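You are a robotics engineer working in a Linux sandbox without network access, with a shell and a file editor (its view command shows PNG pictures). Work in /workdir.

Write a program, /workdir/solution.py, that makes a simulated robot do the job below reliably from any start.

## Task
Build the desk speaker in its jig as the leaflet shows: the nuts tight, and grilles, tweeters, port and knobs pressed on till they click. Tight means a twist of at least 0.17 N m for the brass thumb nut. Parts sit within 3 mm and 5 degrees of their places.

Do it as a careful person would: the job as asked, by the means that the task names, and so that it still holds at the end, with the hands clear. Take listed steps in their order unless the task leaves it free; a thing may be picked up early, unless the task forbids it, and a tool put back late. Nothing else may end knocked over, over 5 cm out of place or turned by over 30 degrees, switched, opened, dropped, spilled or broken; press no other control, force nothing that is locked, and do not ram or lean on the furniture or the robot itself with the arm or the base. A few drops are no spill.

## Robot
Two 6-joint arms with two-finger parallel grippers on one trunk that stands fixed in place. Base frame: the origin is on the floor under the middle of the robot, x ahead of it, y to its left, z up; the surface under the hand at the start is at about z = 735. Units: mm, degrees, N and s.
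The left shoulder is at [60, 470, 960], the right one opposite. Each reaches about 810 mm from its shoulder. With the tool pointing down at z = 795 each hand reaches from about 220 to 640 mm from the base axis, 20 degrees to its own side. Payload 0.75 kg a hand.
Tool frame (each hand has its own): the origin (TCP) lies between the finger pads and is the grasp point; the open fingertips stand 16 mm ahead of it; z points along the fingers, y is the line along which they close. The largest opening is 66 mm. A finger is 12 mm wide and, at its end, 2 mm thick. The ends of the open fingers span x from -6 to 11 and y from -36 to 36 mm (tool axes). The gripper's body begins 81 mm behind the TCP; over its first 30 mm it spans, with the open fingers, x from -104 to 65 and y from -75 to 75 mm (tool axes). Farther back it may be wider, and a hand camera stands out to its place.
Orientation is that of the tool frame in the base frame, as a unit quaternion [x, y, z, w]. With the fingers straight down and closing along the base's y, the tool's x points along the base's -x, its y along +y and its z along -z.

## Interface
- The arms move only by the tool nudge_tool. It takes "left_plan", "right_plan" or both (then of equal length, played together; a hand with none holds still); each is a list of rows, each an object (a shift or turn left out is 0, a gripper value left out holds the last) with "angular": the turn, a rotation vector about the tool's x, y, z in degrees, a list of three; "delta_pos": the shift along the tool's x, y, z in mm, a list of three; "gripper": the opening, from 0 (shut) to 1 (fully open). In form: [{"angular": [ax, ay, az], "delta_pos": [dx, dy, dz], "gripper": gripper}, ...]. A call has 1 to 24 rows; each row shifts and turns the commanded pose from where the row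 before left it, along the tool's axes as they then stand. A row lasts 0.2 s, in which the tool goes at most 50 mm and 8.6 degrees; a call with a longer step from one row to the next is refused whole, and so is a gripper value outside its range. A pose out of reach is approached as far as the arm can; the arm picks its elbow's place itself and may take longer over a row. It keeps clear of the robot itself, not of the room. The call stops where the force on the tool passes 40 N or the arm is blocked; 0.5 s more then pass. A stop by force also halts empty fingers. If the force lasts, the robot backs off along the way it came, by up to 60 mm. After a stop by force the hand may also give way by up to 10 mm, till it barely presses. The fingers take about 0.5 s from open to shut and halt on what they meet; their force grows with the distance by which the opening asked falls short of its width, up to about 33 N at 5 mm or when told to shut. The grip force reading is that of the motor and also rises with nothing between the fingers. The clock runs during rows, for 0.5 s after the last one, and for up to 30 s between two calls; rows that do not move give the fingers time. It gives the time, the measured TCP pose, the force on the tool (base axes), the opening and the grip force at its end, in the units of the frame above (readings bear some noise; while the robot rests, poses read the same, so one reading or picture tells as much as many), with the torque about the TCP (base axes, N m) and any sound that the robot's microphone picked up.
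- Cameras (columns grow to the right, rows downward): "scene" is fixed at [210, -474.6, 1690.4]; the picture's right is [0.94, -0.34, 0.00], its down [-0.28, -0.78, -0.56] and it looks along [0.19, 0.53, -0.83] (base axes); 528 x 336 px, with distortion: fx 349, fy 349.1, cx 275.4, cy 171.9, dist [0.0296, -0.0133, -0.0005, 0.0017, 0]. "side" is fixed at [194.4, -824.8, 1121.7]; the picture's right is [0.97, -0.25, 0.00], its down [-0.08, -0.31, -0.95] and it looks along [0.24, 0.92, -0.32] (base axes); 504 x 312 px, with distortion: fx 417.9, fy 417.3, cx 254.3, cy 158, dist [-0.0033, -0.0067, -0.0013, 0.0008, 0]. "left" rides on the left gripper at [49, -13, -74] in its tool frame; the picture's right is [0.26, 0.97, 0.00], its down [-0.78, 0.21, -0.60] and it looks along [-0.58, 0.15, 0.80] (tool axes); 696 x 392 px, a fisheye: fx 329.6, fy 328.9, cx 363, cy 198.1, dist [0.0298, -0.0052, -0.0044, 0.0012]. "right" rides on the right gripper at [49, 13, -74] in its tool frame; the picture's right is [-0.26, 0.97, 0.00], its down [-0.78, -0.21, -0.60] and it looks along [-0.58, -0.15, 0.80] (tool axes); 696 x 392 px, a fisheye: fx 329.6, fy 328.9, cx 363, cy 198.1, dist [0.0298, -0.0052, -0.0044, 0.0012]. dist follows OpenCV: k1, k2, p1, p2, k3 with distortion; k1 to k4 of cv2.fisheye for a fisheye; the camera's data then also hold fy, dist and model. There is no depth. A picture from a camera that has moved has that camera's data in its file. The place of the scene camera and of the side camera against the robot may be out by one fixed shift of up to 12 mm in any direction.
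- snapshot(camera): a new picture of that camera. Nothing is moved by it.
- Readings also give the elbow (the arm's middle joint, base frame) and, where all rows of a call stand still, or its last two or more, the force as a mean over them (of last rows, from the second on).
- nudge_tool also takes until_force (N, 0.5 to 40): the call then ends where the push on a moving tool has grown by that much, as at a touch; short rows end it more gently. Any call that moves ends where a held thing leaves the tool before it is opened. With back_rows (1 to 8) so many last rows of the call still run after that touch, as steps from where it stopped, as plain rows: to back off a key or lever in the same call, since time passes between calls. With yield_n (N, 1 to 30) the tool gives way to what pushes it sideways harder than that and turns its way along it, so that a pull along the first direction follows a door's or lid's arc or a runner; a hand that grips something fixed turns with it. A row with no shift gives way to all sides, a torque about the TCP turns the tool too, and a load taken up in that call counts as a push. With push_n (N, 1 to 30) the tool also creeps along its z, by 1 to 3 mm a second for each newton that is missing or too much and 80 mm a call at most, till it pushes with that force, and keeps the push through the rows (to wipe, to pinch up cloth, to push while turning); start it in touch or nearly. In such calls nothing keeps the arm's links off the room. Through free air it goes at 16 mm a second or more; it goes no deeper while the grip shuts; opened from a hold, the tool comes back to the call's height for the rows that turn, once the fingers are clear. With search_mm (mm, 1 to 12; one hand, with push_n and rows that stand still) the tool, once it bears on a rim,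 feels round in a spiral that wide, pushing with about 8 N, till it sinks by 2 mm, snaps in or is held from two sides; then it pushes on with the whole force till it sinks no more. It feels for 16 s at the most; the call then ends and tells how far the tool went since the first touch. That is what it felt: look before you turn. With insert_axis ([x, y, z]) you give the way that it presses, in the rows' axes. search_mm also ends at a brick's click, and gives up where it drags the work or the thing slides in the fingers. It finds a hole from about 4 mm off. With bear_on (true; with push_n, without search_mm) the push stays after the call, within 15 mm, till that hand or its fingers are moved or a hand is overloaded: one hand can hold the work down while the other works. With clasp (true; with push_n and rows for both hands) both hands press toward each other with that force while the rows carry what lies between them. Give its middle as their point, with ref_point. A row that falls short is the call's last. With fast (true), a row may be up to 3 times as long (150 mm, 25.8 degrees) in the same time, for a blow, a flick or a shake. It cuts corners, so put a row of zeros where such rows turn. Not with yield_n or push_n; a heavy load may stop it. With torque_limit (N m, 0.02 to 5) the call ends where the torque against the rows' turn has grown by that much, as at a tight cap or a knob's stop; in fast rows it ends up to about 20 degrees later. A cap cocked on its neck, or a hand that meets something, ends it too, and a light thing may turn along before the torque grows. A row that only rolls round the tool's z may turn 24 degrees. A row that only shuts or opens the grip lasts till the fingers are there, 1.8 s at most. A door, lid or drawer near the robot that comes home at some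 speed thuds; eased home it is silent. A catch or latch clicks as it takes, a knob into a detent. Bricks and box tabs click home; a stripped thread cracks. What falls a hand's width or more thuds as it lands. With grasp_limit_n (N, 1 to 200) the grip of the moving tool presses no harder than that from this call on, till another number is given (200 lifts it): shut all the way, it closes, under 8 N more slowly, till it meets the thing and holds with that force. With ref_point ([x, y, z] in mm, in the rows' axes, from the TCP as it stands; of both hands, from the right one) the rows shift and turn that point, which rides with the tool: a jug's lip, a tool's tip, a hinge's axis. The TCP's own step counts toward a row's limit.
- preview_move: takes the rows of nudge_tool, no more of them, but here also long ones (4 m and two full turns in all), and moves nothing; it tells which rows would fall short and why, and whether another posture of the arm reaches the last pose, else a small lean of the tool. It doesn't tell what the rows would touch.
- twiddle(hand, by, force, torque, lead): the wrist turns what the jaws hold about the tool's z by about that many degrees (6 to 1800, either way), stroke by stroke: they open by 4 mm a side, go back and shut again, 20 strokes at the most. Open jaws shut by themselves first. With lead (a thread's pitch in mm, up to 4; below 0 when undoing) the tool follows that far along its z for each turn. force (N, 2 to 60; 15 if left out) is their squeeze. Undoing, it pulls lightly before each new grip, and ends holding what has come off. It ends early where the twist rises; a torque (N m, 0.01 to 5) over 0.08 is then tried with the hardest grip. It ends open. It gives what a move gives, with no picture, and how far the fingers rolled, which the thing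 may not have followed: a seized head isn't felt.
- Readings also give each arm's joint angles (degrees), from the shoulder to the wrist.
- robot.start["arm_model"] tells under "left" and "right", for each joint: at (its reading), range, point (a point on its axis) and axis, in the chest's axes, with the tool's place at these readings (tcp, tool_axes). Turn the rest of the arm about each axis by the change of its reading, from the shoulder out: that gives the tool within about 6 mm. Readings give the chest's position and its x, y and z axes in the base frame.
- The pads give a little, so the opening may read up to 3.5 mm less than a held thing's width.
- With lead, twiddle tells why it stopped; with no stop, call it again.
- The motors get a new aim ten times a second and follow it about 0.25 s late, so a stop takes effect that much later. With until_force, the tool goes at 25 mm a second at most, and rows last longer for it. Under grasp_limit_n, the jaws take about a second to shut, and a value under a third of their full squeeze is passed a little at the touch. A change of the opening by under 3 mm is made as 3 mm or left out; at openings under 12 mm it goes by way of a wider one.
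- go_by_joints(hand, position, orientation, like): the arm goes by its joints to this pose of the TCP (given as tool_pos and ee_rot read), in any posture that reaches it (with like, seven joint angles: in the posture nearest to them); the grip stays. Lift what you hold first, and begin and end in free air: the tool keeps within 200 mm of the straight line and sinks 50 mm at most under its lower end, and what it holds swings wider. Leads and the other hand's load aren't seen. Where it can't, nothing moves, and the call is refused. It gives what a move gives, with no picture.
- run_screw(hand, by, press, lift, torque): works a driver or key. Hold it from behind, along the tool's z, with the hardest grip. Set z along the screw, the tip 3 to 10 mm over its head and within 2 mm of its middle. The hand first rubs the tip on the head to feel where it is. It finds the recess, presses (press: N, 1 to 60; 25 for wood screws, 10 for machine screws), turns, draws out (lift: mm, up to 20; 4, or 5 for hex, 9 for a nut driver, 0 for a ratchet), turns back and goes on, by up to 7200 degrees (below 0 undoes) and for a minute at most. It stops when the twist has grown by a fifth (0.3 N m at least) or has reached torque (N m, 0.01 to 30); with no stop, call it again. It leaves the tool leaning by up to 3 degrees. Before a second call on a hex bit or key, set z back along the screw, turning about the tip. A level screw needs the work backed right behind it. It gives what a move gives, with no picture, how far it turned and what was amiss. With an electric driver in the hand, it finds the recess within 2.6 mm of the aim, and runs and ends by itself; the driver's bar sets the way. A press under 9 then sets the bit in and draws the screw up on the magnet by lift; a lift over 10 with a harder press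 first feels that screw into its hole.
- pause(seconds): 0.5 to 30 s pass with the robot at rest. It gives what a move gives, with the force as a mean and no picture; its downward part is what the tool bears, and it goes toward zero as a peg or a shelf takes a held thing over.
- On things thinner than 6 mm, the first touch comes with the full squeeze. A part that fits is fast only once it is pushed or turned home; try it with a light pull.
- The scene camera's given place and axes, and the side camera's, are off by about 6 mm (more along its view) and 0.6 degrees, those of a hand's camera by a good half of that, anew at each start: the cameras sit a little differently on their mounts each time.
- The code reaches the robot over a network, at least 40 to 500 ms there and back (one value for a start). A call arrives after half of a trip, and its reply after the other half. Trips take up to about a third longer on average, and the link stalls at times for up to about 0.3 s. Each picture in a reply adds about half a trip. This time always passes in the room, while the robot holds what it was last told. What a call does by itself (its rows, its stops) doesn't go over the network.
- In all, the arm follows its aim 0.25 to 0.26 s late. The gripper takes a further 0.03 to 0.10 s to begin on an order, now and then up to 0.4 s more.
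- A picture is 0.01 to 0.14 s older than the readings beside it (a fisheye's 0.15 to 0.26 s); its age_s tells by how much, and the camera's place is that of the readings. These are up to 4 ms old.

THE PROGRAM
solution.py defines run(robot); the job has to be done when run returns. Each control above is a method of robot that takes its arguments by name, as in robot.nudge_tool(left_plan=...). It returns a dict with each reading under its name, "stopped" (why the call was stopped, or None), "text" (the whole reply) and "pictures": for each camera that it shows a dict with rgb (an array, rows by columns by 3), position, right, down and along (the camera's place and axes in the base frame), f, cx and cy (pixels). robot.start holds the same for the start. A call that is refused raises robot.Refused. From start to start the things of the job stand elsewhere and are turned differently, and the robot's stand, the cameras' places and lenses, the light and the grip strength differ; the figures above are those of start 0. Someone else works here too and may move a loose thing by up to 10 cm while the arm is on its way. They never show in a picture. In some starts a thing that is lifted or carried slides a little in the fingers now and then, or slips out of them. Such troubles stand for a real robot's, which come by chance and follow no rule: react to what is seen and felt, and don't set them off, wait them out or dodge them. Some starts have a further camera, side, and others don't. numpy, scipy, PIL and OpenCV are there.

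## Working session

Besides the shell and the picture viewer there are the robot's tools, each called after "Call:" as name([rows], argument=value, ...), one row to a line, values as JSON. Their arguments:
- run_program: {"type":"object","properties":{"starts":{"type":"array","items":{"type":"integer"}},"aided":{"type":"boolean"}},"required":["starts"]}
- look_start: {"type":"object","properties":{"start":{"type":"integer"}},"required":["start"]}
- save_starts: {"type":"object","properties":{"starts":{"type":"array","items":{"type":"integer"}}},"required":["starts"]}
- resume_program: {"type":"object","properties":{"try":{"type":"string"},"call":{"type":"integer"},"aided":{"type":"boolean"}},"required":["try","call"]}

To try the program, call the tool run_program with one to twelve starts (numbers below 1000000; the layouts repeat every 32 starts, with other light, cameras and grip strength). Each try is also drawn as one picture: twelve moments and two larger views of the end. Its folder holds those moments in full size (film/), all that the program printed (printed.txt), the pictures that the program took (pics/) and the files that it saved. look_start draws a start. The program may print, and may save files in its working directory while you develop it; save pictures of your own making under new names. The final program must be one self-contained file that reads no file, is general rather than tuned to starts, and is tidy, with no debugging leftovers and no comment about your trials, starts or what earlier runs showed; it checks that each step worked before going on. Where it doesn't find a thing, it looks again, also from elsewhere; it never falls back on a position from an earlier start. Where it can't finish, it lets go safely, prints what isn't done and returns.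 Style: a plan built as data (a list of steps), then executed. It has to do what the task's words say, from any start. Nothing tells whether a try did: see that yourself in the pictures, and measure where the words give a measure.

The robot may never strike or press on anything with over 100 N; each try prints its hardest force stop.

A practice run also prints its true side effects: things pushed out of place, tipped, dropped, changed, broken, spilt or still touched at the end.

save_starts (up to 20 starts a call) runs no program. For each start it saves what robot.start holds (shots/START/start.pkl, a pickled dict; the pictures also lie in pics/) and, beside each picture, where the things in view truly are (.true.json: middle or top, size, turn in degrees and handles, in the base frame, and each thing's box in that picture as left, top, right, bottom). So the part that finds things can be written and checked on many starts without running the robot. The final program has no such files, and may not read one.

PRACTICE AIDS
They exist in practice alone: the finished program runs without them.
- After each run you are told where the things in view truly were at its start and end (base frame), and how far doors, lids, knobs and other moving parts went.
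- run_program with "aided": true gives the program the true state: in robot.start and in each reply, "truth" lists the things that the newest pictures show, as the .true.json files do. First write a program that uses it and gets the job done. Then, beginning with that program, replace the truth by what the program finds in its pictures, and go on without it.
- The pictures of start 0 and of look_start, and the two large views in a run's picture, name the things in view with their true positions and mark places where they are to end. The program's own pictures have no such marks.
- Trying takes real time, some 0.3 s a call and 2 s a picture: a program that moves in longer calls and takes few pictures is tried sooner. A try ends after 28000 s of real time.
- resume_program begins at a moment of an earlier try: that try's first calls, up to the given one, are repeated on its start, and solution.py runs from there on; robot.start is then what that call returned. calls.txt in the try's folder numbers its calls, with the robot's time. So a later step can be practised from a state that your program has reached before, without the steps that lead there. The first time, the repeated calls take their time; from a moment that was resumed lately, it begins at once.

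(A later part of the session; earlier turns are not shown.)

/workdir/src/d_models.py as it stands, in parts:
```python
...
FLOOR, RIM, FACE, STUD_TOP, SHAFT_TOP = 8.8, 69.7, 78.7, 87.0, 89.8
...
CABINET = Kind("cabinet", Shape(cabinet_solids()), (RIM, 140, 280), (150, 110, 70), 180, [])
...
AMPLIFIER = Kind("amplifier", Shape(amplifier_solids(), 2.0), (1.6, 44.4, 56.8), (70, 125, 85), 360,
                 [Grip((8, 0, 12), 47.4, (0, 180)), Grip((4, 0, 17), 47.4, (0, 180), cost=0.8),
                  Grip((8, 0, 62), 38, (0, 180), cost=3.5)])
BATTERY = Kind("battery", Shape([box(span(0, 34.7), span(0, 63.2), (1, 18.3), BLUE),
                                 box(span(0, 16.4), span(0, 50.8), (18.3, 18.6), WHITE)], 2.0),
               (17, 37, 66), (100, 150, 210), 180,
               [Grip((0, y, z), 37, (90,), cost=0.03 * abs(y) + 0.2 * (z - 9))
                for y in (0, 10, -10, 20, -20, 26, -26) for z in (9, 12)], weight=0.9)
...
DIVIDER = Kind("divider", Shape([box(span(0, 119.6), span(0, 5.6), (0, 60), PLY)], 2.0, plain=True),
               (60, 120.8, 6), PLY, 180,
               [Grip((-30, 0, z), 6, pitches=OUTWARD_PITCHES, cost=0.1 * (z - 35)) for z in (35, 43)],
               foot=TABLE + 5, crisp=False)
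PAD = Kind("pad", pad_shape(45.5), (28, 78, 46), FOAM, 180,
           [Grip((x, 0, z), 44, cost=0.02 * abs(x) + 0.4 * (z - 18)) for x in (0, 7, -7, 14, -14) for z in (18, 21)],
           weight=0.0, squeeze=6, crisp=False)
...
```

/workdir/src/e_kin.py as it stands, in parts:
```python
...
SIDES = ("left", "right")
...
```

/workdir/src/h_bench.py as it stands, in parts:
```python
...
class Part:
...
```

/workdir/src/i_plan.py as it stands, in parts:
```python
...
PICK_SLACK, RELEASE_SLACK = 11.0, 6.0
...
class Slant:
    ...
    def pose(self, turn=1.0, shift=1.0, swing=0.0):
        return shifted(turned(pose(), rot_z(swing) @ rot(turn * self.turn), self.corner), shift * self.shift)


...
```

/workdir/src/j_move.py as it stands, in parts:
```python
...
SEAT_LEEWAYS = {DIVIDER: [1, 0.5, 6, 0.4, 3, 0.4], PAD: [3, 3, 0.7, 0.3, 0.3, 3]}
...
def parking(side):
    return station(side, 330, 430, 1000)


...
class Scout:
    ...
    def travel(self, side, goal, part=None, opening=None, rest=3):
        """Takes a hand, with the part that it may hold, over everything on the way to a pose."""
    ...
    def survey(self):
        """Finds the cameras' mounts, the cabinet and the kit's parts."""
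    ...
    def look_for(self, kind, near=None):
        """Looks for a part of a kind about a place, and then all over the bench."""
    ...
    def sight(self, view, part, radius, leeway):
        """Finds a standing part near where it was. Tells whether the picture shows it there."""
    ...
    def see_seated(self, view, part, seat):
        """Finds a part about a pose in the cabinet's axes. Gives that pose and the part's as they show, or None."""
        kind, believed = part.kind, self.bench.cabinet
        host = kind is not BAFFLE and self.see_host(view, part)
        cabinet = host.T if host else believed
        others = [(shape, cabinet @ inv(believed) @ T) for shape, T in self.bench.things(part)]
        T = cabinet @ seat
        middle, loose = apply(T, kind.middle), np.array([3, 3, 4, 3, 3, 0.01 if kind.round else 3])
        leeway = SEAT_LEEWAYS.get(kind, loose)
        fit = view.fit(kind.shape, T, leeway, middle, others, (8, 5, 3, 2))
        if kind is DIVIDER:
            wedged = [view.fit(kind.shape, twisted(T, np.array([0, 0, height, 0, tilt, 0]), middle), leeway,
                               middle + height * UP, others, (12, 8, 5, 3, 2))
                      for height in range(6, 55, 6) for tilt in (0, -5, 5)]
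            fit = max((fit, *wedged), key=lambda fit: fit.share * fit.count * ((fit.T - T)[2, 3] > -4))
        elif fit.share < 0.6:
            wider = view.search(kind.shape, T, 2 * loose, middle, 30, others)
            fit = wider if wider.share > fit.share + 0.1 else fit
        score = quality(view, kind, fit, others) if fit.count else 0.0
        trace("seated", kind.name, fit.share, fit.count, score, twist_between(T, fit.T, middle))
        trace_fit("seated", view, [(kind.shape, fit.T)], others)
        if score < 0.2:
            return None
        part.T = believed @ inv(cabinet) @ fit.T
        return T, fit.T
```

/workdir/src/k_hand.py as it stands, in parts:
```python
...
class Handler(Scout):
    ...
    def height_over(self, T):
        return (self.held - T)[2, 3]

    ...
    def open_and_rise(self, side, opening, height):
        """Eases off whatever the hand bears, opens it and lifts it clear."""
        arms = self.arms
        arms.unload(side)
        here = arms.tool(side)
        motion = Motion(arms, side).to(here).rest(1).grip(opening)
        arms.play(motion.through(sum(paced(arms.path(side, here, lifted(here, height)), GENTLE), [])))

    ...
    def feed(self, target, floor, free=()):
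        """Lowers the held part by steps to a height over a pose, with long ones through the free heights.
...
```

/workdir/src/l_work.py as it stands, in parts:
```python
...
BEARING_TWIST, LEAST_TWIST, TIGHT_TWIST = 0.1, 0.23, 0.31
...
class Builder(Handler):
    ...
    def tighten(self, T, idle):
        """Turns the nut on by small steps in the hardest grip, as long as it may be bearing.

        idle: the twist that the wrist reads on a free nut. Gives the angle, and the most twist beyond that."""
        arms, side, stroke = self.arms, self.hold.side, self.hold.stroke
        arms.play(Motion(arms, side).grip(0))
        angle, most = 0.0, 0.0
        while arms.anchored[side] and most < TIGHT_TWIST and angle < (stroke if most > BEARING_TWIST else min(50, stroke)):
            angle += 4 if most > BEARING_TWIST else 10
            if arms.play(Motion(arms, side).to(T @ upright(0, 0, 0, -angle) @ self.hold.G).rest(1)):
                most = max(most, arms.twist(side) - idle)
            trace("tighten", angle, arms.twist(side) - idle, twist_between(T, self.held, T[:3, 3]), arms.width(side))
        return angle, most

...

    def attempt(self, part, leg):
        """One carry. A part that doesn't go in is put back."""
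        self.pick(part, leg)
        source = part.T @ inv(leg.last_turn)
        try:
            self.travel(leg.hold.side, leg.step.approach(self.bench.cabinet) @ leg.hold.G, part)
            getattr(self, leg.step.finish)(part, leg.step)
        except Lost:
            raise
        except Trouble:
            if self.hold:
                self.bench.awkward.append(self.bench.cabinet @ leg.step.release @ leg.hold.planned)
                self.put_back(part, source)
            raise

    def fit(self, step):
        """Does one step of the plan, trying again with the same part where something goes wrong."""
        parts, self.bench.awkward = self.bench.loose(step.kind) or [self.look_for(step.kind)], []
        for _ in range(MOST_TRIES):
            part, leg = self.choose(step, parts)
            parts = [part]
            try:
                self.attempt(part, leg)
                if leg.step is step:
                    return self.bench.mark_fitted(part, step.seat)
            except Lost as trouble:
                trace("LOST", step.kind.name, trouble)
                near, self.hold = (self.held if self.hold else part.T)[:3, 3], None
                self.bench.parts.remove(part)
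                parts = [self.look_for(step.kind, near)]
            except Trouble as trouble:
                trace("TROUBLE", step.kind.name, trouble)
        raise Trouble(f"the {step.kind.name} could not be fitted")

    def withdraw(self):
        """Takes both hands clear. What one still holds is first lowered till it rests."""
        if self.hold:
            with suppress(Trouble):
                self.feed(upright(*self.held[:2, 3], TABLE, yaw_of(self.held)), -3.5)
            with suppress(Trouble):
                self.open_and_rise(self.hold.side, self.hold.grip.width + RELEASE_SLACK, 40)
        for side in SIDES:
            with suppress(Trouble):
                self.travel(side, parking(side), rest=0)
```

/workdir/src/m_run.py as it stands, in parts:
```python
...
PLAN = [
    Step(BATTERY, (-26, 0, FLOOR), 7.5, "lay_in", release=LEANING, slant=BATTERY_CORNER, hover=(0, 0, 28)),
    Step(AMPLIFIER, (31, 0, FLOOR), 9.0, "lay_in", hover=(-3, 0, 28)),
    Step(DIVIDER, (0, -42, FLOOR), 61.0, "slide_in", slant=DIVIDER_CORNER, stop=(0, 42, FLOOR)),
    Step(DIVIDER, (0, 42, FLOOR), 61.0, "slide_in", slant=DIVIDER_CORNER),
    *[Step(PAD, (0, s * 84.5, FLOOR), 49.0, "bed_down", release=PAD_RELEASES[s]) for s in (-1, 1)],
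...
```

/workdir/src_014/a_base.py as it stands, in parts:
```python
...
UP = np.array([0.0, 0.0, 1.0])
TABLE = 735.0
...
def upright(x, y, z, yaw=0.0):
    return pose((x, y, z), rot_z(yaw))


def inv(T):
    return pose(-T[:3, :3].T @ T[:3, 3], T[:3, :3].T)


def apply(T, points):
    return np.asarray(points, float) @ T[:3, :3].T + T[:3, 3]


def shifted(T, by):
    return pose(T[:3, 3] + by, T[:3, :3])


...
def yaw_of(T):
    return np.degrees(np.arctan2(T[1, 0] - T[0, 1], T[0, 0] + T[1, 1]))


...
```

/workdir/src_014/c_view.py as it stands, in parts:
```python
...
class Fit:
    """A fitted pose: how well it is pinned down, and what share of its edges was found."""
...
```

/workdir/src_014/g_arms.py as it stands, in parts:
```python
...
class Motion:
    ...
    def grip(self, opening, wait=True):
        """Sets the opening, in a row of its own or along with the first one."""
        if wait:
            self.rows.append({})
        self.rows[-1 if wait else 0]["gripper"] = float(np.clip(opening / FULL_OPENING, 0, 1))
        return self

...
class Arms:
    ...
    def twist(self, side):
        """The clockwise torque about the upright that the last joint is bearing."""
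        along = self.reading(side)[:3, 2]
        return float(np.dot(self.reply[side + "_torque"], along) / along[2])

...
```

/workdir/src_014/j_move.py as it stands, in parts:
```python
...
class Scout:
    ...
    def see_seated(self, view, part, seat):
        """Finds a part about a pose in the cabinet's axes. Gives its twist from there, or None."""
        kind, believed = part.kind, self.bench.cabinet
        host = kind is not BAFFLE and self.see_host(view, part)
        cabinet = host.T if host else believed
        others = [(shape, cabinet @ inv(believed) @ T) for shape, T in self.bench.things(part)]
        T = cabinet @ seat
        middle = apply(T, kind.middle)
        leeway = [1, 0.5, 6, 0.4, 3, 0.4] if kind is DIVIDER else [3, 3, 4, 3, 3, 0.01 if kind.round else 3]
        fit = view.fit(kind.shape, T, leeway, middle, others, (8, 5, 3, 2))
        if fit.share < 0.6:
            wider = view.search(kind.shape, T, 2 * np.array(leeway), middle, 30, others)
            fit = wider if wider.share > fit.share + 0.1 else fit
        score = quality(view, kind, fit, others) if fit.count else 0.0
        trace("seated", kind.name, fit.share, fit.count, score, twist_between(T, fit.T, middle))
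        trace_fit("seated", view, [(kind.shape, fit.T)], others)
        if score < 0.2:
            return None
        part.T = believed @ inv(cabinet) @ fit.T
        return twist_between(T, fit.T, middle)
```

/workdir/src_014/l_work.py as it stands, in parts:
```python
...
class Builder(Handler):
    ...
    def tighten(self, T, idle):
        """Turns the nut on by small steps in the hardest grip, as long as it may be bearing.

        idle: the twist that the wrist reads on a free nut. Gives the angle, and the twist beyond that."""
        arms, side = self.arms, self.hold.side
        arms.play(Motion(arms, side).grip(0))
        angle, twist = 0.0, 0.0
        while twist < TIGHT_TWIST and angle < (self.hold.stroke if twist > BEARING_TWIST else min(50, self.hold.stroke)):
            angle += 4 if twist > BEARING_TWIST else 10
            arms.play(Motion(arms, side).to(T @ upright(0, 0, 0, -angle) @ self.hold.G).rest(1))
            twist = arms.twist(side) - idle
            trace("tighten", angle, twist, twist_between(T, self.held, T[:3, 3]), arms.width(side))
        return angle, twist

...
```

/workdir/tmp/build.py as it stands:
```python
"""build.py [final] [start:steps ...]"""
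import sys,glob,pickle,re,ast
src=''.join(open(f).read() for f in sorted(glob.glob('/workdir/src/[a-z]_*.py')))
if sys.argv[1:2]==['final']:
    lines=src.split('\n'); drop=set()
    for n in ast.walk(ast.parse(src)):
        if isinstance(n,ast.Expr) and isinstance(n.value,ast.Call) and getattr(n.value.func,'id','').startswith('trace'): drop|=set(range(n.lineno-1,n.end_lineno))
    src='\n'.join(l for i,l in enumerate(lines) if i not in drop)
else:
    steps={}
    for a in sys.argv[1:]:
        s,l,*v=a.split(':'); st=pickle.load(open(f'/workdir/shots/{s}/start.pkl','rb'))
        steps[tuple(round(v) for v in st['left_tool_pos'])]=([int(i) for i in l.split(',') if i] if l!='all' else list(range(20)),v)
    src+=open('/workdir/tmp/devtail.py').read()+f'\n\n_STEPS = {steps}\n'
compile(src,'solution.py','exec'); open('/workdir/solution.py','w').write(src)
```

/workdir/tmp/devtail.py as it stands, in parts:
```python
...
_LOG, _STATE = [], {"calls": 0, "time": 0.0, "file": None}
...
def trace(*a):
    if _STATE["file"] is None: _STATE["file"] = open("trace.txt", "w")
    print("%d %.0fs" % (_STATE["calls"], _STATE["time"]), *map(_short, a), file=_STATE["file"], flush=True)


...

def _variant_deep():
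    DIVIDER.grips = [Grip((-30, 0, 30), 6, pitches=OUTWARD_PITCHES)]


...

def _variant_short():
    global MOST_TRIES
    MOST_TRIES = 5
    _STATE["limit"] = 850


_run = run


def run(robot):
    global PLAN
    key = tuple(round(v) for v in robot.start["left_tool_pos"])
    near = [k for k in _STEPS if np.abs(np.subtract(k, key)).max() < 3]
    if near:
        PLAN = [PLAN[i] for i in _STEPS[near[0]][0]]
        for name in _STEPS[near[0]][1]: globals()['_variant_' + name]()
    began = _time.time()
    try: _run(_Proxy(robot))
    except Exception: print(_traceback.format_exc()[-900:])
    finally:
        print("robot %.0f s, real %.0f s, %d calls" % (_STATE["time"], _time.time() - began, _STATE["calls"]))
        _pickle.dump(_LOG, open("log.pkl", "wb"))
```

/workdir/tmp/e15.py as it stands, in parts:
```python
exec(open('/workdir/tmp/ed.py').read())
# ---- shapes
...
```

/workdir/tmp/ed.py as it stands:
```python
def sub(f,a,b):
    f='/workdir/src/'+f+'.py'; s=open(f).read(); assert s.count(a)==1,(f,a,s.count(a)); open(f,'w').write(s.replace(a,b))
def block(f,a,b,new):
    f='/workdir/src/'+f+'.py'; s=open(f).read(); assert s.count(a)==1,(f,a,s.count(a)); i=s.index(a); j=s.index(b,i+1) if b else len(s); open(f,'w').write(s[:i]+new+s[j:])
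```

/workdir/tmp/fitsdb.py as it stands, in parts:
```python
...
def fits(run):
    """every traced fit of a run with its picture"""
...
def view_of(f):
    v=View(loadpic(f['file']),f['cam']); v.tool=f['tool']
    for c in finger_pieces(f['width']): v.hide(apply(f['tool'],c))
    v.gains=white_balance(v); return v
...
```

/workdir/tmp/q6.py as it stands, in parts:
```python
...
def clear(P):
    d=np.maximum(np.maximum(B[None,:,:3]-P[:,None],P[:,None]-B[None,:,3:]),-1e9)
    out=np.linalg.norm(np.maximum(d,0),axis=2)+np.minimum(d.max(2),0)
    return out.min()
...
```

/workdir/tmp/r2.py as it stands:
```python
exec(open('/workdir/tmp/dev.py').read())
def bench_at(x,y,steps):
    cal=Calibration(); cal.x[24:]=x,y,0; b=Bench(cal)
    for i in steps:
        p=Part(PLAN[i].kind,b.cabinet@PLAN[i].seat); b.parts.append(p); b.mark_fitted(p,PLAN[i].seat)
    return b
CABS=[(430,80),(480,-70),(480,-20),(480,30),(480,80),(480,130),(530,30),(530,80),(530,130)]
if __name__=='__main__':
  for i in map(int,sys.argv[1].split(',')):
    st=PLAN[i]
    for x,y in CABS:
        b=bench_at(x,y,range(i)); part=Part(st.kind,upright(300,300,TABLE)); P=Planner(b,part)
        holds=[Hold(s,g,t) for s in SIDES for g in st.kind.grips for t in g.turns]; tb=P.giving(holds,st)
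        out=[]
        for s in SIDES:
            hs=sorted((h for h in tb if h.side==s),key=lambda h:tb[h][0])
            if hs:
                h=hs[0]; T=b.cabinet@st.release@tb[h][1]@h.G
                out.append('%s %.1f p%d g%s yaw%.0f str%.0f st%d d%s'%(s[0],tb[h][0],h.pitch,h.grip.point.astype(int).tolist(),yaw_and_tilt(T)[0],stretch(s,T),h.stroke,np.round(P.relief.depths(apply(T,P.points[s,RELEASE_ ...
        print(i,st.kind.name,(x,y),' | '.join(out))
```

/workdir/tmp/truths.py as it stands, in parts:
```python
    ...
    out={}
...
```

```bash
cd /workdir/tmp; cat > e15b.py <<'E'
exec(open('/workdir/tmp/ed.py').read())
sub('l_work','''        angle, most = 0.0, 0.0
''','''        angle, twist, most = 0.0, 0.0, 0.0
''')
sub('l_work','''            angle += 4 if most > BEARING_TWIST else 10
''','''            angle += 4 if twist > BEARING_TWIST else 10
''')
sub('l_work','''                most = max(most, arms.twist(side) - idle)
''','''                twist = arms.twist(side) - idle
            most = max(most, twist)
''')
block('l_work','    def withdraw',None,'''    def withdraw(self):
        """Takes both hands clear."""
        with suppress(Trouble):
            self.put_down()
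        for side in SIDES:
            with suppress(Trouble):
                self.travel(side, parking(side), rest=0)
''')
sub('l_work','''    def attempt(self''','''    def put_down(self):
        """Lowers what a hand may still hold till it rests, and lets it go there."""
        if self.hold:
            self.feed(shifted(self.held, -self.height_over(upright(0, 0, TABLE)) * UP), -3.5)
            hold, self.hold = self.hold, None
            self.open_and_rise(hold.side, hold.grip.width + RELEASE_SLACK, 40)

    def attempt(self''')
sub('l_work','''            except Lost as trouble:
                trace("LOST", step.kind.name, trouble)
                near, self.hold = (self.held if self.hold else part.T)[:3, 3], None
                self.bench.parts.remove(part)
                parts = [self.look_for(step.kind, near)]
            except Trouble as trouble:
                trace("TROUBLE", step.kind.name, trouble)
''','''            except Trouble as trouble:
                trace("LOST" if isinstance(trouble, Lost) else "TROUBLE", step.kind.name, trouble)
                if isinstance(trouble, Lost) or self.hold:
                    parts = [self.recover(part)]
''')
sub('l_work','''    def fit(self, step)''','''    def recover(self, part):
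        """Finds a part again that is no longer where it was thought to be."""
        near = (self.held if self.hold else part.T)[:3, 3]
        if self.hold and self.arms.gripped[self.hold.side]:
            with suppress(Lost):
                self.put_down()
        self.hold = None
        self.bench.parts.remove(part)
        return self.look_for(part.kind, near)

    def fit(self, step)''')
s=open('/workdir/tmp/devtail.py').read()
s=s[:s.index('def _variant_deep')]+'''def _variant_short():
    _STATE["limit"] = 900


def _variant_shallow():
    DIVIDER.grips = DIVIDER.grips[1:]


def _run(robot):
    builder = Builder(robot)
    builder.survey()
    for step in PLAN:
        try:
            builder.fit(step)
        except Trouble as trouble:
            print(trouble); trace("FAILED", step.kind.name, trouble)
            with suppress(Trouble): builder.put_down()
    builder.withdraw()


'''+s[s.index('def run(robot):'):]
open('/workdir/tmp/devtail.py','w').write(s)
E
python e15b.py; cat > t15.py <<'E'
from fitsdb import *
import io,contextlib
class B:
    def __init__(s,cab): s.cabinet=cab; s.host=CABINET.shape; s.extra=[]
    def things(s,*w): return [(CABINET.shape,s.cabinet)]+s.extra
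    def others(s,*w): return s.extra
class S(Scout):
    def __init__(s,cab): s.bench=B(cab)
    def see_host(s,*a): return Fit(s.bench.cabinet)
for st in (5,7,12,19,23,24,26,27,16):
    run=f'014_start{st}'; F=fits(run); T=[l.split() for l in open(f'/workdir/runs/{run}/trace.txt')]
    for t in T:
        if t[2]=='seated' and t[3] in sys.argv[1:]:
            c=int(t[0]); g=lambda tag:[f for f in F if f['call']==c and f['fit']==tag][0]
            cab=g('host')['poses'][0]; f=g('seated'); v=view_of(f); sg=np.sign(apply(inv(cab),f['poses'][0][:3,3])[1])
            s=S(cab); k=DIVIDER if t[3]=='divider' else PAD
            if st!=23: s.bench.extra=[(BATTERY.shape,cab@PLAN[0].seat),(AMPLIFIER.shape,cab@PLAN[1].seat)]
            if k is PAD: s.bench.extra+=[(DIVIDER.shape,cab@pose((0,y,FLOOR))) for y in (42,-42)]
            print(st,c,'old',' '.join(t[4:]),end=' | '); t0=time.time()
            s.see_seated(v,Part(k,None),pose((0,sg*(42 if k is DIVIDER else 84.5),FLOOR)))
        if t[2]=='sight' and t[3]=='pad' and 'sight' in sys.argv:
            c=int(t[0]); f=[f for f in F if f['call']==c and f['fit']=='sight'][0]; v=view_of(f); s=S(upright(480,-1000,TABLE)); s.bench.fixtures=[]
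            print(st,c,'old',' '.join(t[4:7]),end=' | '); s.sight(v,Part(PAD,upright(*f['poses'][0][:2,3],TABLE,yaw_of(f['poses'][0]))),30,6.)
E
python t15.py divider | cut -c1-200;  python t15.py pad sight | cut -c1-200; python r2.py 2,3,4,5,6 | cut -c1-170
```

```text
5 245 old 0.96 136 0.90 [0.11 -0.54 0.42 0.47 0.45 0.01] | seated divider 0.96 136 0.9 [ 0.11 -0.54  0.42  0.47  0.45  0.01]
5 274 old 0.96 155 0.92 [-0.71 0.00 0.18 0.25 -0.27 -0.06] | seated divider 0.98 156 0.94 [-0.16 -0.22  0.74  0.3   0.89  0.39]
7 98 old 0.63 141 0.54 [-4.02 -0.08 36.2 0.18 -6.58 -1.10] | seated divider 0.72 163 0.63 [-1.01  0.11 35.58  0.01 -3.85 -0.51]
7 125 old 0.96 170 0.93 [-0.30 -0.01 1.03 0.23 -0.35 -0.10] | seated divider 0.96 174 0.93 [-0.63 -0.13  1.55  0.28  0.05 -0.03]
7 172 old 0.82 165 0.76 [-0.41 0.05 17.0 1.00 -2.69 -0.19] | seated divider 0.8 161 0.74 [-0.26  0.13 16.63  0.77 -2.8  -0.2 ]
7 198 old 0.95 169 0.85 [-0.75 0.04 0.59 0.36 -0.39 -0.06] | seated divider 0.96 171 0.85 [-0.98 -0.06  0.93  0.42 -0.11  0.03]
12 186 old 0.98 161 0.96 [-0.46 -0.05 0.46 0.27 0.47 -0.02] | seated divider 0.99 162 0.97 [-0.57  0.    0.28  0.25 -0.07 -0.16]
12 213 old 0.96 171 0.89 [-0.42 0.05 0.20 0.19 -0.07 0.01] | seated divider 0.98 172 0.91 [-0.62  0.04  0.23  0.18 -0.55 -0.15]
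19 110 old 0.83 122 0.81 [-0.00 0.13 -0.17 0.47 -0.23 0.08] | seated divider 0.82 134 0.79 [-0.28  0.15 -0.2   0.46 -0.55 -0.04]
19 137 old 0.77 131 0.72 [-0.37 0.04 0.24 0.21 -0.42 0.00] | seated divider 0.78 134 0.74 [-0.38  0.01  0.33  0.22 -0.48 -0.02]
23 72 old 0.65 118 0.59 [-0.09 0.19 0.26 0.40 -0.52 0.04] | seated divider 0.67 117 0.62 [-0.01  0.22  0.17  0.39 -0.75 -0.02]
23 127 old 0.67 123 0.59 [-0.03 -0.01 0.20 0.19 -0.32 0.05] | seated divider 0.67 123 0.59 [-0.03 -0.01  0.2   0.19 -0.32  0.05]
24 95 old 0.84 139 0.81 [-0.12 -0.09 0.23 0.16 0.10 -0.03] | seated divider 0.84 147 0.8 [ 0.   -0.43  1.78  0.29 -1.88 -0.44]
24 123 old 0.93 165 0.80 [-0.49 -0.03 0.26 0.25 -0.45 -0.05] | seated divider 0.93 166 0.81 [-0.58 -0.07  0.41  0.27 -0.39 -0.03]
26 109 old 0.99 149 0.75 [-0.51 -0.27 0.28 0.29 -0.13 -0.28] | seated divider 0.99 149 0.75 [-0.51 -0.27  0.28  0.29 -0.13 -0.28]
26 133 old 0.57 57 0.38 [-0.03 -0.46 -23.4 0.15 1.55 -0.08] | seated divider 0.97 215 0.94 [ 0.02 -0.32 34.92  0.11  2.15  0.12]
26 157 old 0.30 34 0.25 [-0.00 -0.23 -9.53 0.09 -0.80 0.03] | seated divider 0.29 62 0.26 [-0.26 -0.03 34.08 -0.13  9.16 -0.28]
27 124 old 0.98 120 0.56 [-0.09 -0.45 0.18 0.38 0.07 -0.07] | seated divider 0.98 120 0.56 [-0.09 -0.45  0.18  0.38  0.07 -0.07]
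27 164 old 0.99 174 0.97 [-0.78 -0.02 0.94 0.08 -0.33 -0.02] | seated divider 0.98 193 0.95 [-0.83 -0.1   1.47  0.1   0.61  0.13]
16 126 old 0.86 164 0.84 [-0.32 0.32 0.39 0.24 0.32 0.06] | seated divider 0.86 165 0.84 [-0.5   0.27  0.57  0.25  0.44  0.09]
16 155 old 0.89 154 0.63 [-0.62 -0.07 0.94 -0.02 -0.13 -0.03] | seated divider 0.9 156 0.64 [-0.56 -0.07  0.95 -0.03 -0.29  0.03]
16 370 old 0.81 124 0.77 [0.06 -0.38 0.16 0.16 0.19 0.05] | seated divider 0.82 130 0.77 [-0.2  -0.33  0.04  0.15 -0.2  -0.09]
5 276 old 0.92 90 0.90 | sight pad 0.98 121 0.95 [-0.42  0.03  0.35  0.02 -0.61 -0.05]
5 292 old 0.76 74 0.73 | sight pad 0.85 86 0.82 [ 0.06 -0.28 -0.66  0.06 -0.07  0.16]
5 312 old 0.94 80 0.87 [-1.66 -0.35 -0.57 -0.82 -0.28 1.05] | seated pad 1.0 81 0.91 [-1.96 -0.25  0.5  -0.15 -0.32  1.21]
5 316 old 0.93 105 0.90 | sight pad 0.95 126 0.92 [-0.1   0.12  1.06  0.12 -0.28 -0.03]
5 334 old 0.76 71 0.66 [-1.88 0.76 -2.56 1.61 -1.45 0.77] | seated pad 0.62 82 0.52 [-2.59  0.33 -0.43  0.09 -0.15  1.02]
7 200 old 0.25 35 0.21 | sight pad 0.77 117 0.75 [-24.07  -1.13   1.19  -0.68   0.48  -0.29]
7 205 old 0.88 99 0.85 | sight pad 0.91 118 0.88 [-0.41  0.15  2.2   0.1   0.    0.05]
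7 221 old 0.79 77 0.73 | sight pad 0.86 83 0.8 [ 0.05 -0.32 -0.86  0.18  0.02 -0.08]
7 246 old 0.91 77 0.85 [-0.12 0.89 -0.60 -0.76 1.31 0.75] | seated pad 0.97 68 0.9 [ 0.24  0.83 -0.25 -0.18  0.73  0.69]
7 250 old 0.84 95 0.80 | sight pad 1.0 132 0.95 [ 0.04  0.13  1.82  0.01 -0.33  0.01]
7 271 old 0.65 63 0.59 [-1.67 -0.85 -2.26 2.75 1.03 0.45] | seated pad 0.8 90 0.72 [-1.01 -1.52 -4.23 -0.34 -5.05 -1.47]
12 215 old 0.89 101 0.88 | sight pad 1.0 126 0.98 [-0.16  0.09  1.45  0.16 -0.63 -0.08]
12 231 old 0.78 76 0.76 | sight pad 0.71 94 0.68 [ 0.01 -3.45 -0.79  0.15 -0.03 -0.03]
12 253 old 0.81 84 0.76 [0.24 1.17 -0.40 -1.56 0.04 -0.15] | seated pad 0.88 116 0.81 [-0.01  1.46  0.59 -0.04 -0.12 -0.08]
12 256 old 0.76 86 0.75 | sight pad 0.87 101 0.85 [-0.56  0.2   2.47 -0.13 -0.42 -0.29]
12 278 old 0.75 72 0.65 [-0.50 -0.51 -2.86 1.51 -1.35 0.38] | seated pad 0.84 100 0.72 [-1.15 -0.86 -0.99  0.09 -0.43  0.43]
19 139 old 0.88 100 0.87 | sight pad 0.97 122 0.95 [ 0.01  0.15  1.55  0.04  0.   -0.  ]
19 156 old 0.71 70 0.67 | sight pad 0.77 54 0.71 [ 1.06 -2.2   1.06 -0.06 -0.09 -0.25]
19 182 old 1.00 62 0.96 [0.60 3.03 -0.03 -0.36 -0.11 1.53] | seated pad 0.96 27 0.92 [ 1.59  2.93  0.1  -0.09 -0.03  1.55]
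19 186 old 0.80 90 0.78 | sight pad 0.9 114 0.87 [-0.11  0.07  1.8  -0.08  0.01 -0.02]
19 203 old 0.77 75 0.71 | sight pad 0.75 53 0.69 [ 0.97 -2.52  1.38 -0.09 -0.07  0.14]
19 224 old 0.62 53 0.46 [-4.27 0.39 27.0 1.02 -7.53 1.69] | seated pad 0.73 45 0.52 [-6.47  0.54 29.12  0.82 -6.94  1.37]
19 228 old 0.65 53 0.50 | sight pad 0.33 20 0.18 [10.22  0.1   1.78  0.01  0.07 -1.13]
19 279 old 0.46 37 0.36 | sight pad 0.56 35 0.43 [-3.34  1.24 15.07 -0.03  1.72  0.32]
19 289 old 0.56 20 0.26 | sight pad 0.21 41 0.15 [ 8.05 17.98 -5.55  0.2  -0.04  2.06]
19 300 old 0.28 24 0.20 | sight pad 0.35 21 0.23 [1.69 0.02 0.88 0.   0.08 0.54]
23 129 old 0.75 85 0.73 | sight pad 0.86 96 0.83 [-0.18  0.09  2.96  0.04 -0.1  -0.15]
23 149 old 0.74 84 0.66 [-0.91 -0.04 0.74 0.13 0.47 0.52] | seated pad 0.85 96 0.74 [-0.9   0.09  1.41  0.07  0.01  0.42]
23 153 old 0.77 87 0.75 | sight pad 0.94 120 0.91 [ 0.01  0.15  3.13  0.08  0.01 -0.  ]
23 174 old 0.77 73 0.70 [2.53 -0.81 -2.54 1.16 -2.76 0.54] | seated pad 0.67 88 0.58 [ 1.19 -0.75  0.89  0.01 -0.26 -0.04]
23 176 old 0.69 66 0.63 | sight pad 0.78 102 0.68 [-1.59 -0.5   8.7   0.16 -0.88 -0.54]
23 185 old 0.70 69 0.61 | sight pad 0.76 96 0.64 [ 0.09  0.02  7.72  0.15 -0.97  0.21]
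23 193 old 0.80 78 0.72 | sight pad 0.82 108 0.72 [-0.15 -0.04  8.59  0.11 -0.91  0.18]
23 201 old 0.79 77 0.71 | sight pad 0.83 109 0.72 [-0.34  0.09  8.39  0.07 -0.92 -0.06]
24 125 old 0.90 86 0.81 | sight pad 0.84 161 0.76 [-1.27  0.79  0.46  0.64 -0.09  0.32]
24 146 old 0.93 65 0.91 [2.67 1.23 -0.52 0.25 0.32 -0.12] | seated pad 0.72 78 0.69 [2.07 1.42 0.49 0.22 0.04 0.08]
24 150 old 0.77 75 0.73 | sight pad 0.91 81 0.85 [-5.49 -1.38  3.57  0.21  0.96  0.89]
24 171 old 0.76 22 0.41 [0.00 -0.53 0.01 0.13 0.01 0.61] | seated pad 0.67 47 0.48 [ 3.48  2.09 23.79 -2.88 -9.95 -5.37]
24 175 old 0.74 83 0.61 | sight pad 0.38 37 0.19 [-16.49  12.48  -0.38  -0.01  -0.01   1.44]
26 197 old 0.92 90 0.89 | sight pad 0.98 130 0.95 [-0.14 -0.1   0.06  0.04 -0.81 -0.  ]
26 213 old 0.87 85 0.81 | sight pad 0.82 79 0.76 [-0.08 -0.81 -0.2   0.39  0.08  0.5 ]
26 236 old 0.89 78 0.79 [0.26 0.75 -0.76 0.21 -0.21 -0.14] | seated pad 0.95 76 0.84 [-0.02  0.72  0.26  0.06 -0.28 -0.28]
26 240 old 0.89 87 0.87 | sight pad 1.0 119 0.97 [-0.   -0.02  0.05  0.03 -0.68 -0.01]
26 261 old 0.71 68 0.64 [1.35 2.65 -3.32 1.15 -1.83 1.41] | seated pad 0.91 98 0.82 [ 2.29  2.68 -4.    0.51 -3.18  1.28]
26 265 old 0.86 83 0.76 | sight pad 0.81 85 0.7 [-1.41 -0.57  9.    0.25 -0.44 -0.09]
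26 274 old 0.83 81 0.73 | sight pad 0.79 87 0.69 [-0.73 -0.02  9.12  0.25 -0.48 -0.39]
26 283 old 0.86 84 0.76 | sight pad 0.8 89 0.7 [-0.58  0.02  8.68  0.2  -0.66 -0.39]
26 292 old 0.83 81 0.73 | sight pad 0.82 90 0.71 [-0.6   0.07  9.17  0.28 -0.53 -0.2 ]
27 166 old 0.88 99 0.86 | sight pad 1.0 137 0.97 [ 0.29  0.22  0.73  0.25 -0.75 -0.08]
27 182 old 0.79 77 0.77 | sight pad 0.8 106 0.78 [ 0.03  0.01 -0.59  0.22 -0.13  0.06]
27 199 old 0.80 84 0.74 [-0.70 0.52 -0.34 -1.92 -0.11 -0.78] | seated pad 0.84 111 0.76 [-0.89  0.88  0.62 -0.06 -0.11 -0.75]
27 202 old 0.83 94 0.80 | sight pad 1.0 132 0.96 [ 0.13 -0.01  0.64  0.01 -0.67 -0.01]
27 221 old 0.81 78 0.75 [2.28 -2.70 -2.24 0.60 -1.83 0.20] | seated pad 0.67 89 0.6 [ 1.53 -2.86 -0.    0.06 -0.31  0.38]
27 223 old 0.90 86 0.82 | sight pad 0.83 109 0.73 [-0.94 -0.27  8.95  0.07 -1.02 -0.13]
27 231 old 0.87 85 0.80 | sight pad 0.8 106 0.72 [-0.29 -0.12  8.69  0.18 -0.99 -0.02]
27 239 old 0.88 86 0.81 | sight pad 0.81 107 0.72 [-0.43 -0.11  8.99  0.14 -0.91 -0.11]
27 247 old 0.91 89 0.84 | sight pad 0.83 110 0.75 [-0.27 -0.05  8.88  0.16 -1.1  -0.12]
16 373 old 0.80 90 0.78 | sight pad 0.83 110 0.81 [ 0.11  0.21  0.7  -0.03  0.05  0.05]
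16 389 old 0.56 63 0.54 | sight pad 0.72 95 0.7 [ 0.06 -1.83 -0.02  0.11 -0.02 -0.06]
16 409 old 0.79 77 0.72 [2.32 -0.52 -0.48 -0.59 -0.70 0.54] | seated pad 0.89 117 0.79 [ 2.16 -0.4   0.52 -0.01 -0.36  0.51]
16 412 old 0.85 96 0.84 | sight pad 0.98 128 0.96 [ 0.09  0.09  1.2  -0.05 -0.09 -0.02]
16 428 old 0.58 65 0.56 | sight pad 0.8 105 0.77 [0.06 0.24 0.15 0.07 0.09 0.  ]
2 divider (430, 80) l 0.3 p0 g[-30, 0, 35] yaw0 str554 st0 d[-25, -17, -17, -17] | r 1.6 p8 g[-30, 0, 35] yaw0 str598 st0 d[-25, -17, -17, -5]
2 divider (480, -70) r 0.2 p0 g[-30, 0, 35] yaw0 str534 st0 d[-25, -17, -17, -17]
2 divider (480, -20) l 4.4 p40 g[-30, 0, 43] yaw0 str590 st0 d[-3, -1, 2, 7] | r 0.2 p0 g[-30, 0, 35] yaw0 str568 st0 d[-25, -17, -17, -17]
2 divider (480, 30) l 1.5 p16 g[-30, 0, 35] yaw0 str588 st0 d[-25, -14, -7, 4] | r 0.7 p8 g[-30, 0, 35] yaw0 str586 st0 d[-25, -17, -17, -5]
2 divider (480, 80) l 0.2 p0 g[-30, 0, 35] yaw0 str586 st0 d[-25, -17, -17, -17] | r 2.1 p24 g[-30, 0, 35] yaw0 str594 st0 d[-8, -4, -1, 9]
2 divider (480, 130) l 0.2 p0 g[-30, 0, 35] yaw0 str550 st0 d[-25, -17, -17, -17]
2 divider (530, 30) l 2.8 p28 g[-30, 0, 43] yaw0 str592 st0 d[-11, -8, -5, 2] | r 1.8 p20 g[-30, 0, 35] yaw0 str590 st0 d[-17, -9, -2, 8]
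2 divider (530, 80) l 1.4 p16 g[-30, 0, 35] yaw0 str579 st0 d[-25, -14, -7, 4] | r 4.3 p40 g[-30, 0, 43] yaw0 str593 st0 d[-3, -1, 2, 7]
2 divider (530, 130) l 0.2 p0 g[-30, 0, 35] yaw0 str587 st0 d[-25, -17, -17, -17]
3 divider (430, 80) l 0.2 p0 g[-30, 0, 35] yaw0 str491 st0 d[-25, -17, -17, -17]
3 divider (480, -70) l 1.9 p20 g[-30, 0, 35] yaw0 str593 st0 d[-17, -9, -2, 8] | r 0.2 p0 g[-30, 0, 35] yaw0 str593 st0 d[-25, -17, -17, -17]
3 divider (480, -20) l 0.3 p0 g[-30, 0, 35] yaw0 str598 st0 d[-25, -17, -17, -17] | r 1.6 p16 g[-30, 0, 35] yaw0 str596 st0 d[-25, -14, -7, 4]
3 divider (480, 30) l 0.2 p0 g[-30, 0, 35] yaw0 str561 st0 d[-25, -17, -17, -17]
3 divider (480, 80) l 0.2 p0 g[-30, 0, 35] yaw0 str527 st0 d[-25, -17, -17, -17]
3 divider (480, 130) l 0.1 p0 g[-30, 0, 35] yaw0 str495 st0 d[-25, -17, -17, -17]
3 divider (530, 30) l 0.2 p0 g[-30, 0, 35] yaw0 str598 st0 d[-25, -17, -17, -17]
3 divider (530, 80) l 0.1 p0 g[-30, 0, 35] yaw0 str565 st0 d[-25, -17, -17, -17]
3 divider (530, 130) l 0.1 p0 g[-30, 0, 35] yaw0 str536 st0 d[-25, -17, -17, -17]
4 pad (430, 80) l 3.9 p16 g[-7, 0, 18] yaw-1 str580 st0 d[-3, 0, 7, 20] | r 2.2 p0 g[-14, 0, 18] yaw0 str577 st0 d[-7, -3, 5, 19]
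4 pad (480, -70) r 1.8 p0 g[0, 0, 18] yaw0 str520 st0 d[-7, -3, 5, 19]
4 pad (480, -20) r 1.8 p0 g[0, 0, 18] yaw0 str550 st0 d[-7, -3, 5, 19]
4 pad (480, 30) r 2.0 p0 g[-7, 0, 18] yaw0 str578 st0 d[-7, -3, 5, 19]
4 pad (480, 80) l 6.8 p24 g[-7, 0, 21] yaw-1 str591 st0 d[-1, 0, 7, 16] | r 3.7 p16 g[0, 0, 18] yaw-1 str580 st0 d[-3, 0, 7, 20]
4 pad (480, 130) l 3.3 p8 g[-14, 0, 18] yaw-0 str583 st0 d[-5, -2, 6, 20] | r 14.8 p32 g[7, 0, 21] yaw-1 str593 st0 d[1, 3, 9, 18]
4 pad (530, 30) r 3.7 p16 g[0, 0, 18] yaw-1 str577 st0 d[-3, 0, 7, 20]
4 pad (530, 80) l 36.8 p40 g[-14, 0, 21] yaw-1 str584 st0 d[12, 21, 26, 32] | r 6.5 p24 g[-7, 0, 21] yaw-1 str589 st0 d[-1, 0, 7, 16]
4 pad (530, 130) l 5.2 p24 g[-7, 0, 21] yaw-1 str581 st0 d[-1, 0, 7, 16]
5 pad (430, 80) l 1.8 p0 g[0, 0, 18] yaw0 str474 st0 d[-7, -3, 5, 19]
5 pad (480, -70) l 3.1 p8 g[-14, 0, 18] yaw0 str582 st0 d[-5, -2, 6, 20] | r 8.9 p28 g[0, 0, 21] yaw1 str595 st0 d[-1, 2, 8, 18]
5 pad (480, -20) l 1.9 p0 g[0, 0, 18] yaw0 str577 st0 d[-7, -3, 5, 19]
5 pad (480, 30) l 1.8 p0 g[0, 0, 18] yaw0 str544 st0 d[-7, -3, 5, 19]
5 pad (480, 80) l 1.8 p0 g[0, 0, 18] yaw0 str514 st0 d[-7, -3, 5, 19]
5 pad (480, 130) l 1.8 p0 g[0, 0, 18] yaw0 str488 st0 d[-7, -3, 5, 19]
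5 pad (530, 30) l 2.0 p0 g[-7, 0, 18] yaw0 str578 st0 d[-7, -3, 5, 19]
5 pad (530, 80) l 1.8 p0 g[0, 0, 18] yaw0 str556 st0 d[-7, -3, 5, 19]
5 pad (530, 130) l 1.8 p0 g[0, 0, 18] yaw0 str532 st0 d[-7, -3, 5, 19]
6 baffle (430, 80) l 0.5 p0 g[-53, 0, -1] yaw-90 str509 st0 d[-42, -42, 0, 0] | r 1.6 p28 g[-53, 4, 0] yaw90 str558 st0 d[-43, -43, -1, -1]
6 baffle (480, -70) l 2.3 p36 g[-53, -6, 0] yaw-90 str560 st0 d[-41, -38, -1, -1] | r 0.5 p0 g[-53, 0, -1] yaw90 str549 st0 d[-42, -42, 0, 0]
6 baffle (480, -20) l 1.4 p24 g[-53, -4, 0] yaw-90 str552 st0 d[-43, -43, -1, -1] | r 1.0 p16 g[-53, 2, 0] yaw90 str543 st0 d[-43, -43, 0, 0]
6 baffle (480, 30) l 0.6 p8 g[-53, -1, 0] yaw-90 str557 st0 d[-42, -42, 0, 0] | r 1.6 p28 g[-53, 4, 0] yaw90 str549 st0 d[-43, -43, -1, -1]
6 baffle (480, 80) l 0.5 p0 g[-53, 0, -1] yaw-90 str541 st0 d[-42, -42, 0, 0] | r 3.5 p36 g[-53, 6, 0] yaw90 str568 st0 d[-41, -38, -1, -1]
6 baffle (480, 130) l 0.5 p0 g[-53, 0, -1] yaw-90 str506 st0 d[-42, -42, 0, 0]
6 baffle (530, 30) l 1.5 p24 g[-53, -4, 0] yaw-90 str553 st0 d[-43, -43, -1, -1] | r 3.8 p36 g[-53, 6, 0] yaw90 str566 st0 d[-41, -38, -1, -1]
6 baffle (530, 80) l 1.1 p16 g[-53, -2, 0] yaw-90 str539 st0 d[-43, -43, 0, 0]
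6 baffle (530, 130) l 0.6 p0 g[-53, 0, -1] yaw-90 str543 st0 d[-42, -42, 0, 0]
```

```bash
cd /workdir/tmp; cat > e15c.py <<'E'
exec(open('/workdir/tmp/ed.py').read())
sub('j_move','''        middle, loose = apply(T, kind.middle), np.array([3, 3, 4, 3, 3, 0.01 if kind.round else 3])
        leeway = SEAT_LEEWAYS.get(kind, loose)
''','''        middle = apply(T, kind.middle)
        leeway = np.array(SEAT_LEEWAYS.get(kind, [3, 3, 4, 3, 3, 0.01 if kind.round else 3]))
''')
sub('j_move','2 * loose, middle','leeway * (2, 2, 1, 1, 1, 2), middle')
E
python e15c.py; python t15.py pad | cut -c1-200 | grep -E "^(7|26|24|5) "; python build.py; (timeout 560 python mock.py 12 2,3,4,6,7 > /tmp/m1.txt 2>&1; cat /tmp/m1.txt; cut -c1-170 /tmp/mock/trace.txt | grep -vE "feed|places|kind|host|calibrat" | head -90)
```

```text
5 312 old 0.94 80 0.87 [-1.66 -0.35 -0.57 -0.82 -0.28 1.05] | seated pad 1.0 81 0.91 [-1.96 -0.25  0.5  -0.15 -0.32  1.21]
5 334 old 0.76 71 0.66 [-1.88 0.76 -2.56 1.61 -1.45 0.77] | seated pad 0.62 82 0.52 [-2.59  0.33 -0.43  0.09 -0.15  1.02]
7 246 old 0.91 77 0.85 [-0.12 0.89 -0.60 -0.76 1.31 0.75] | seated pad 0.97 68 0.9 [ 0.24  0.83 -0.25 -0.18  0.73  0.69]
7 271 old 0.65 63 0.59 [-1.67 -0.85 -2.26 2.75 1.03 0.45] | seated pad 0.59 78 0.52 [-1.78 -1.37 -1.2   0.03  0.12  0.47]
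24 146 old 0.93 65 0.91 [2.67 1.23 -0.52 0.25 0.32 -0.12] | seated pad 0.72 78 0.69 [2.07 1.42 0.49 0.22 0.04 0.08]
24 171 old 0.76 22 0.41 [0.00 -0.53 0.01 0.13 0.01 0.61] | seated pad 0.22 33 0.13 [13.3  15.07  0.27 -0.    0.03 -0.26]
26 236 old 0.89 78 0.79 [0.26 0.75 -0.76 0.21 -0.21 -0.14] | seated pad 0.95 76 0.84 [-0.02  0.72  0.26  0.06 -0.28 -0.28]
26 261 old 0.71 68 0.64 [1.35 2.65 -3.32 1.15 -1.83 1.41] | seated pad 0.58 70 0.51 [-0.38  2.04  0.09  0.   -0.19  1.  ]
robot 851 s, real 109 s, 504 calls
divider [  3.37 -43.47   8.8 ] 0.9 0.0
divider [-6.94 43.14  5.7 ] 0.1 0.0
pad [  0.24 -83.69   8.8 ] 179.8 0.0
baffle [ 0.38 -0.17 69.7 ] 0.0 0.0
nut [-49.75 120.87  78.7 ] 177.4 0.0
0 0s mount 0.92 [7.02 -0.96 -9.28 -0.24 0.05 -0.00]
0 0s mount 0.98 [-2.13 4.51 -7.22 -0.08 -0.17 0.08]
12 23s mount 0.90 [7.02 -0.98 -9.75 -0.08 -0.20 0.07]
12 23s mount 0.91 [-2.11 4.55 -7.70 -0.12 -0.35 0.09]
12 23s cabinet 0.98 853
18 36s lacking []
18 36s LEG divider 2.90 slide_in left 16 0 [549.9 284.8 740.0] -90.02 [480.2 -12.4 743.1] 0.01
21 45s sight divider 0.78 174 0.78 [-2.43 0.16 -0.16 -0.00 0.09 0.01]
23 50s down [-0.21 0.42 -0.96]
24 52s down [-0.21 0.42 -0.93]
25 53s shut 5.00 0 [-0.21 0.42 -0.93]
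30 62s held divider 0.69 70 [-0.07 -0.28 0.11 0.10 -0.01 -0.01] 0.69 [-0.07 -0.28 0.12 0.10 -0.01 -0.01]
30 62s line up [-0.54 0.22 -4.16 0.10 -0.08 -0.10]
37 74s corner in [0.16 0.10 51.2 -0.11 -0.05 0.04]
38 79s dipped [-4.64 -2.23 50.2 -0.19 0.30 -0.22]
41 83s swing 0.63 52 [-0.02 -0.01 0.03 -0.01 -0.01 0.00]
41 83s far end [60.7 -0.36 45.2]
50 99s slide from -0.89
53 103s seated divider 0.43 77 0.39 [0.48 -0.36 7.16 0.10 1.04 0.22]
53 103s TROUBLE divider it sits askew
53 103s LEG divider 2.56 slide_in right 16 0 [480.2 -12.8 750.3] 0.22 [480.2 -12.4 743.1] 0.01
56 112s sight divider 0.96 186 0.96 [-4.01 -2.84 -5.91 -0.30 0.46 -0.95]
58 117s down [-0.28 0.43 -1.27]
59 119s SAID nudge_tool None snap
59 119s down [-0.34 0.52 -1.10]
60 120s shut 5.00 0 [-0.34 0.52 -1.10]
65 127s held divider 0.68 65 [-0.11 -1.81 0.28 0.98 -3.31 -0.61] 0.67 [-0.13 -1.83 0.31 0.98 -3.38 -0.64]
65 127s line up [-2.96 2.15 -6.27 0.98 3.31 -0.11]
67 128s held divider 0.67 64 [-0.13 -0.02 0.44 0.03 -0.12 -0.30] 0.67 [-0.24 -0.19 1.16 -0.07 0.05 -0.27]
67 128s line up [-0.19 -0.26 -0.51 0.05 0.14 -0.26]
79 149s press 9 [-7.59 -2.02 -12.8 -0.32 2.09 -0.71] [0, 0, 0]
80 151s squared [-11.0 -2.56 -33.1 -0.35 2.51 -0.82]
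85 157s held divider 0.30 0 [-0.00 0.00 0.00 0.00 0.00 0.00] 0.57 [5.94 1.72 10.3 -0.28 -1.10 -0.22]
85 157s line up [0.83 -2.39 6.74 -0.31 1.09 -0.31]
87 159s held divider 0.57 44 [-0.10 0.05 -0.16 -0.07 -0.04 -0.17] 0.55 [-0.15 0.04 -0.27 -0.14 0.01 -0.16]
87 159s line up [0.28 0.01 1.04 0.10 0.01 -0.21]
99 180s press 9 [-7.75 -2.31 -12.6 -0.35 2.01 -0.71] [0, 0, 0]
100 181s squared [-10.1 -2.82 -32.7 -0.36 2.42 -0.85]
105 188s held divider 0.30 0 [-0.00 0.00 0.00 0.00 0.00 0.00] 0.25 [0.06 0.02 -3.81 0.04 11.6 0.02]
105 188s line up [-0.39 -0.41 -4.47 -0.16 -0.01 0.02]
112 200s corner in [0.19 -0.09 51.0 0.11 -0.04 -0.03]
113 205s dipped [-3.97 1.71 50.3 0.15 0.24 0.08]
116 209s swing 0.45 5 [0.19 0.83 -0.33 -0.15 1.10 -0.24]
116 209s far end [61.1 0.63 43.2]
124 223s slide from -1.26
127 228s seated divider 0.93 167 0.93 [-0.15 -0.49 2.61 -0.31 1.59 0.16]
127 228s LEG divider 0.65 slide_in left 0 0 [593.9 284.8 740.0] -90.02 [480.2 71.6 743.1] 0.01
130 236s sight divider 0.87 197 0.87 [-2.15 -0.15 -0.07 -0.04 0.01 -0.01]
132 241s down [0.05 0.43 -1.09]
133 243s down [0.02 0.42 -1.07]
134 244s shut 5.00 0 [0.02 0.42 -1.07]
139 253s held divider 0.75 79 [0.08 -0.38 0.01 0.17 -0.01 -0.05] 0.75 [0.09 -0.39 -0.04 0.17 -0.01 -0.05]
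139 253s line up [-0.31 0.56 -4.15 0.15 -0.04 -0.08]
145 264s corner in [0.24 0.09 51.0 -0.10 -0.04 -0.02]
146 269s dipped [-3.86 -1.99 50.5 -0.21 0.26 -0.13]
149 273s swing 0.67 61 [0.00 -0.01 0.03 0.00 -0.03 -0.01]
149 273s far end [60.8 -0.29 45.1]
157 287s slide from -0.77
160 291s seated divider 0.37 68 0.35 [-0.75 -0.15 7.77 0.02 -1.71 -0.60]
160 291s TROUBLE divider it sits askew
160 291s LEG divider 0.37 slide_in left 0 0 [480.4 71.4 750.9] -0.59 [480.2 71.6 743.1] 0.01
162 293s sight divider 0.89 170 0.88 [0.95 -4.78 -0.33 0.53 -0.39 -0.13]
164 297s SAID nudge_tool None snap
164 297s down [-0.15 -0.42 -1.18]
165 299s SAID nudge_tool None snap
165 299s down [-0.06 -0.44 -1.09]
166 300s shut 5.00 0 [-0.06 -0.44 -1.09]
171 307s held divider 0.37 38 [-1.23 1.47 -0.22 -0.02 -1.69 -0.18] 0.75 [4.00 2.03 4.13 0.25 1.65 -0.48]
171 307s line up [4.10 -2.07 1.66 0.29 -1.70 -0.49]
173 308s held divider 0.75 86 [-0.13 0.23 0.97 0.13 0.18 -0.17] 0.75 [-0.28 0.37 1.89 0.21 0.28 -0.14]
173 308s line up [-0.39 -0.28 1.01 0.13 -0.14 -0.15]
185 329s press 9 [-3.53 4.46 -10.8 1.21 0.98 -0.18] [0, 0, 0]
186 330s squared [-5.18 5.99 -29.8 1.41 1.24 -0.18]
191 337s held divider 0.30 0 [-0.00 0.00 0.00 0.00 0.00 0.00] 0.49 [2.54 -2.58 -2.04 1.32 2.75 -0.54]
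191 337s line up [3.42 3.04 -4.19 1.39 -2.80 -0.39]
193 339s held divider 0.46 44 [0.09 0.01 -0.03 0.07 0.11 -0.15] 0.50 [6.14 -0.05 -0.36 0.05 0.22 -0.20]
193 339s line up [0.08 -0.18 0.77 0.03 -0.15 -0.14]
205 360s press 9 [-4.10 4.76 -10.6 1.19 0.97 -0.21] [0, 0, 0]
206 361s squared [-5.08 5.50 -29.6 1.36 1.20 -0.19]
211 368s held divider 0.30 0 [-0.00 0.00 0.00 0.00 0.00 0.00] 0.38 [2.86 -2.79 2.10 0.31 1.73 -0.51]
211 368s line up [-0.55 0.16 -4.16 -0.01 -0.03 -0.07]
217 378s corner in [0.38 0.09 51.2 -0.10 -0.04 0.03]
218 384s dipped [-3.44 -1.87 50.6 -0.13 0.15 -0.18]
221 387s swing 0.20 12 [0.01 -1.71 -0.40 0.26 -4.57 0.53]
221 387s far end [59.7 -1.33 51.5]
230 403s slide from -1.07
233 408s seated divider 0.96 170 0.95 [-0.02 0.30 1.16 1.02 -1.61 -0.35]
233 408s LEG pad 8.49 set_down left 0 0 [578.8 389.3 735.0] 6.93 [290.2 80.0 735.0] -90.00
235 412s sight pad 1.00 126 0.99 [0.67 -0.87 2.64 -0.08 -0.63 -0.02]
237 417s down [-0.37 -0.32 -1.00]
```

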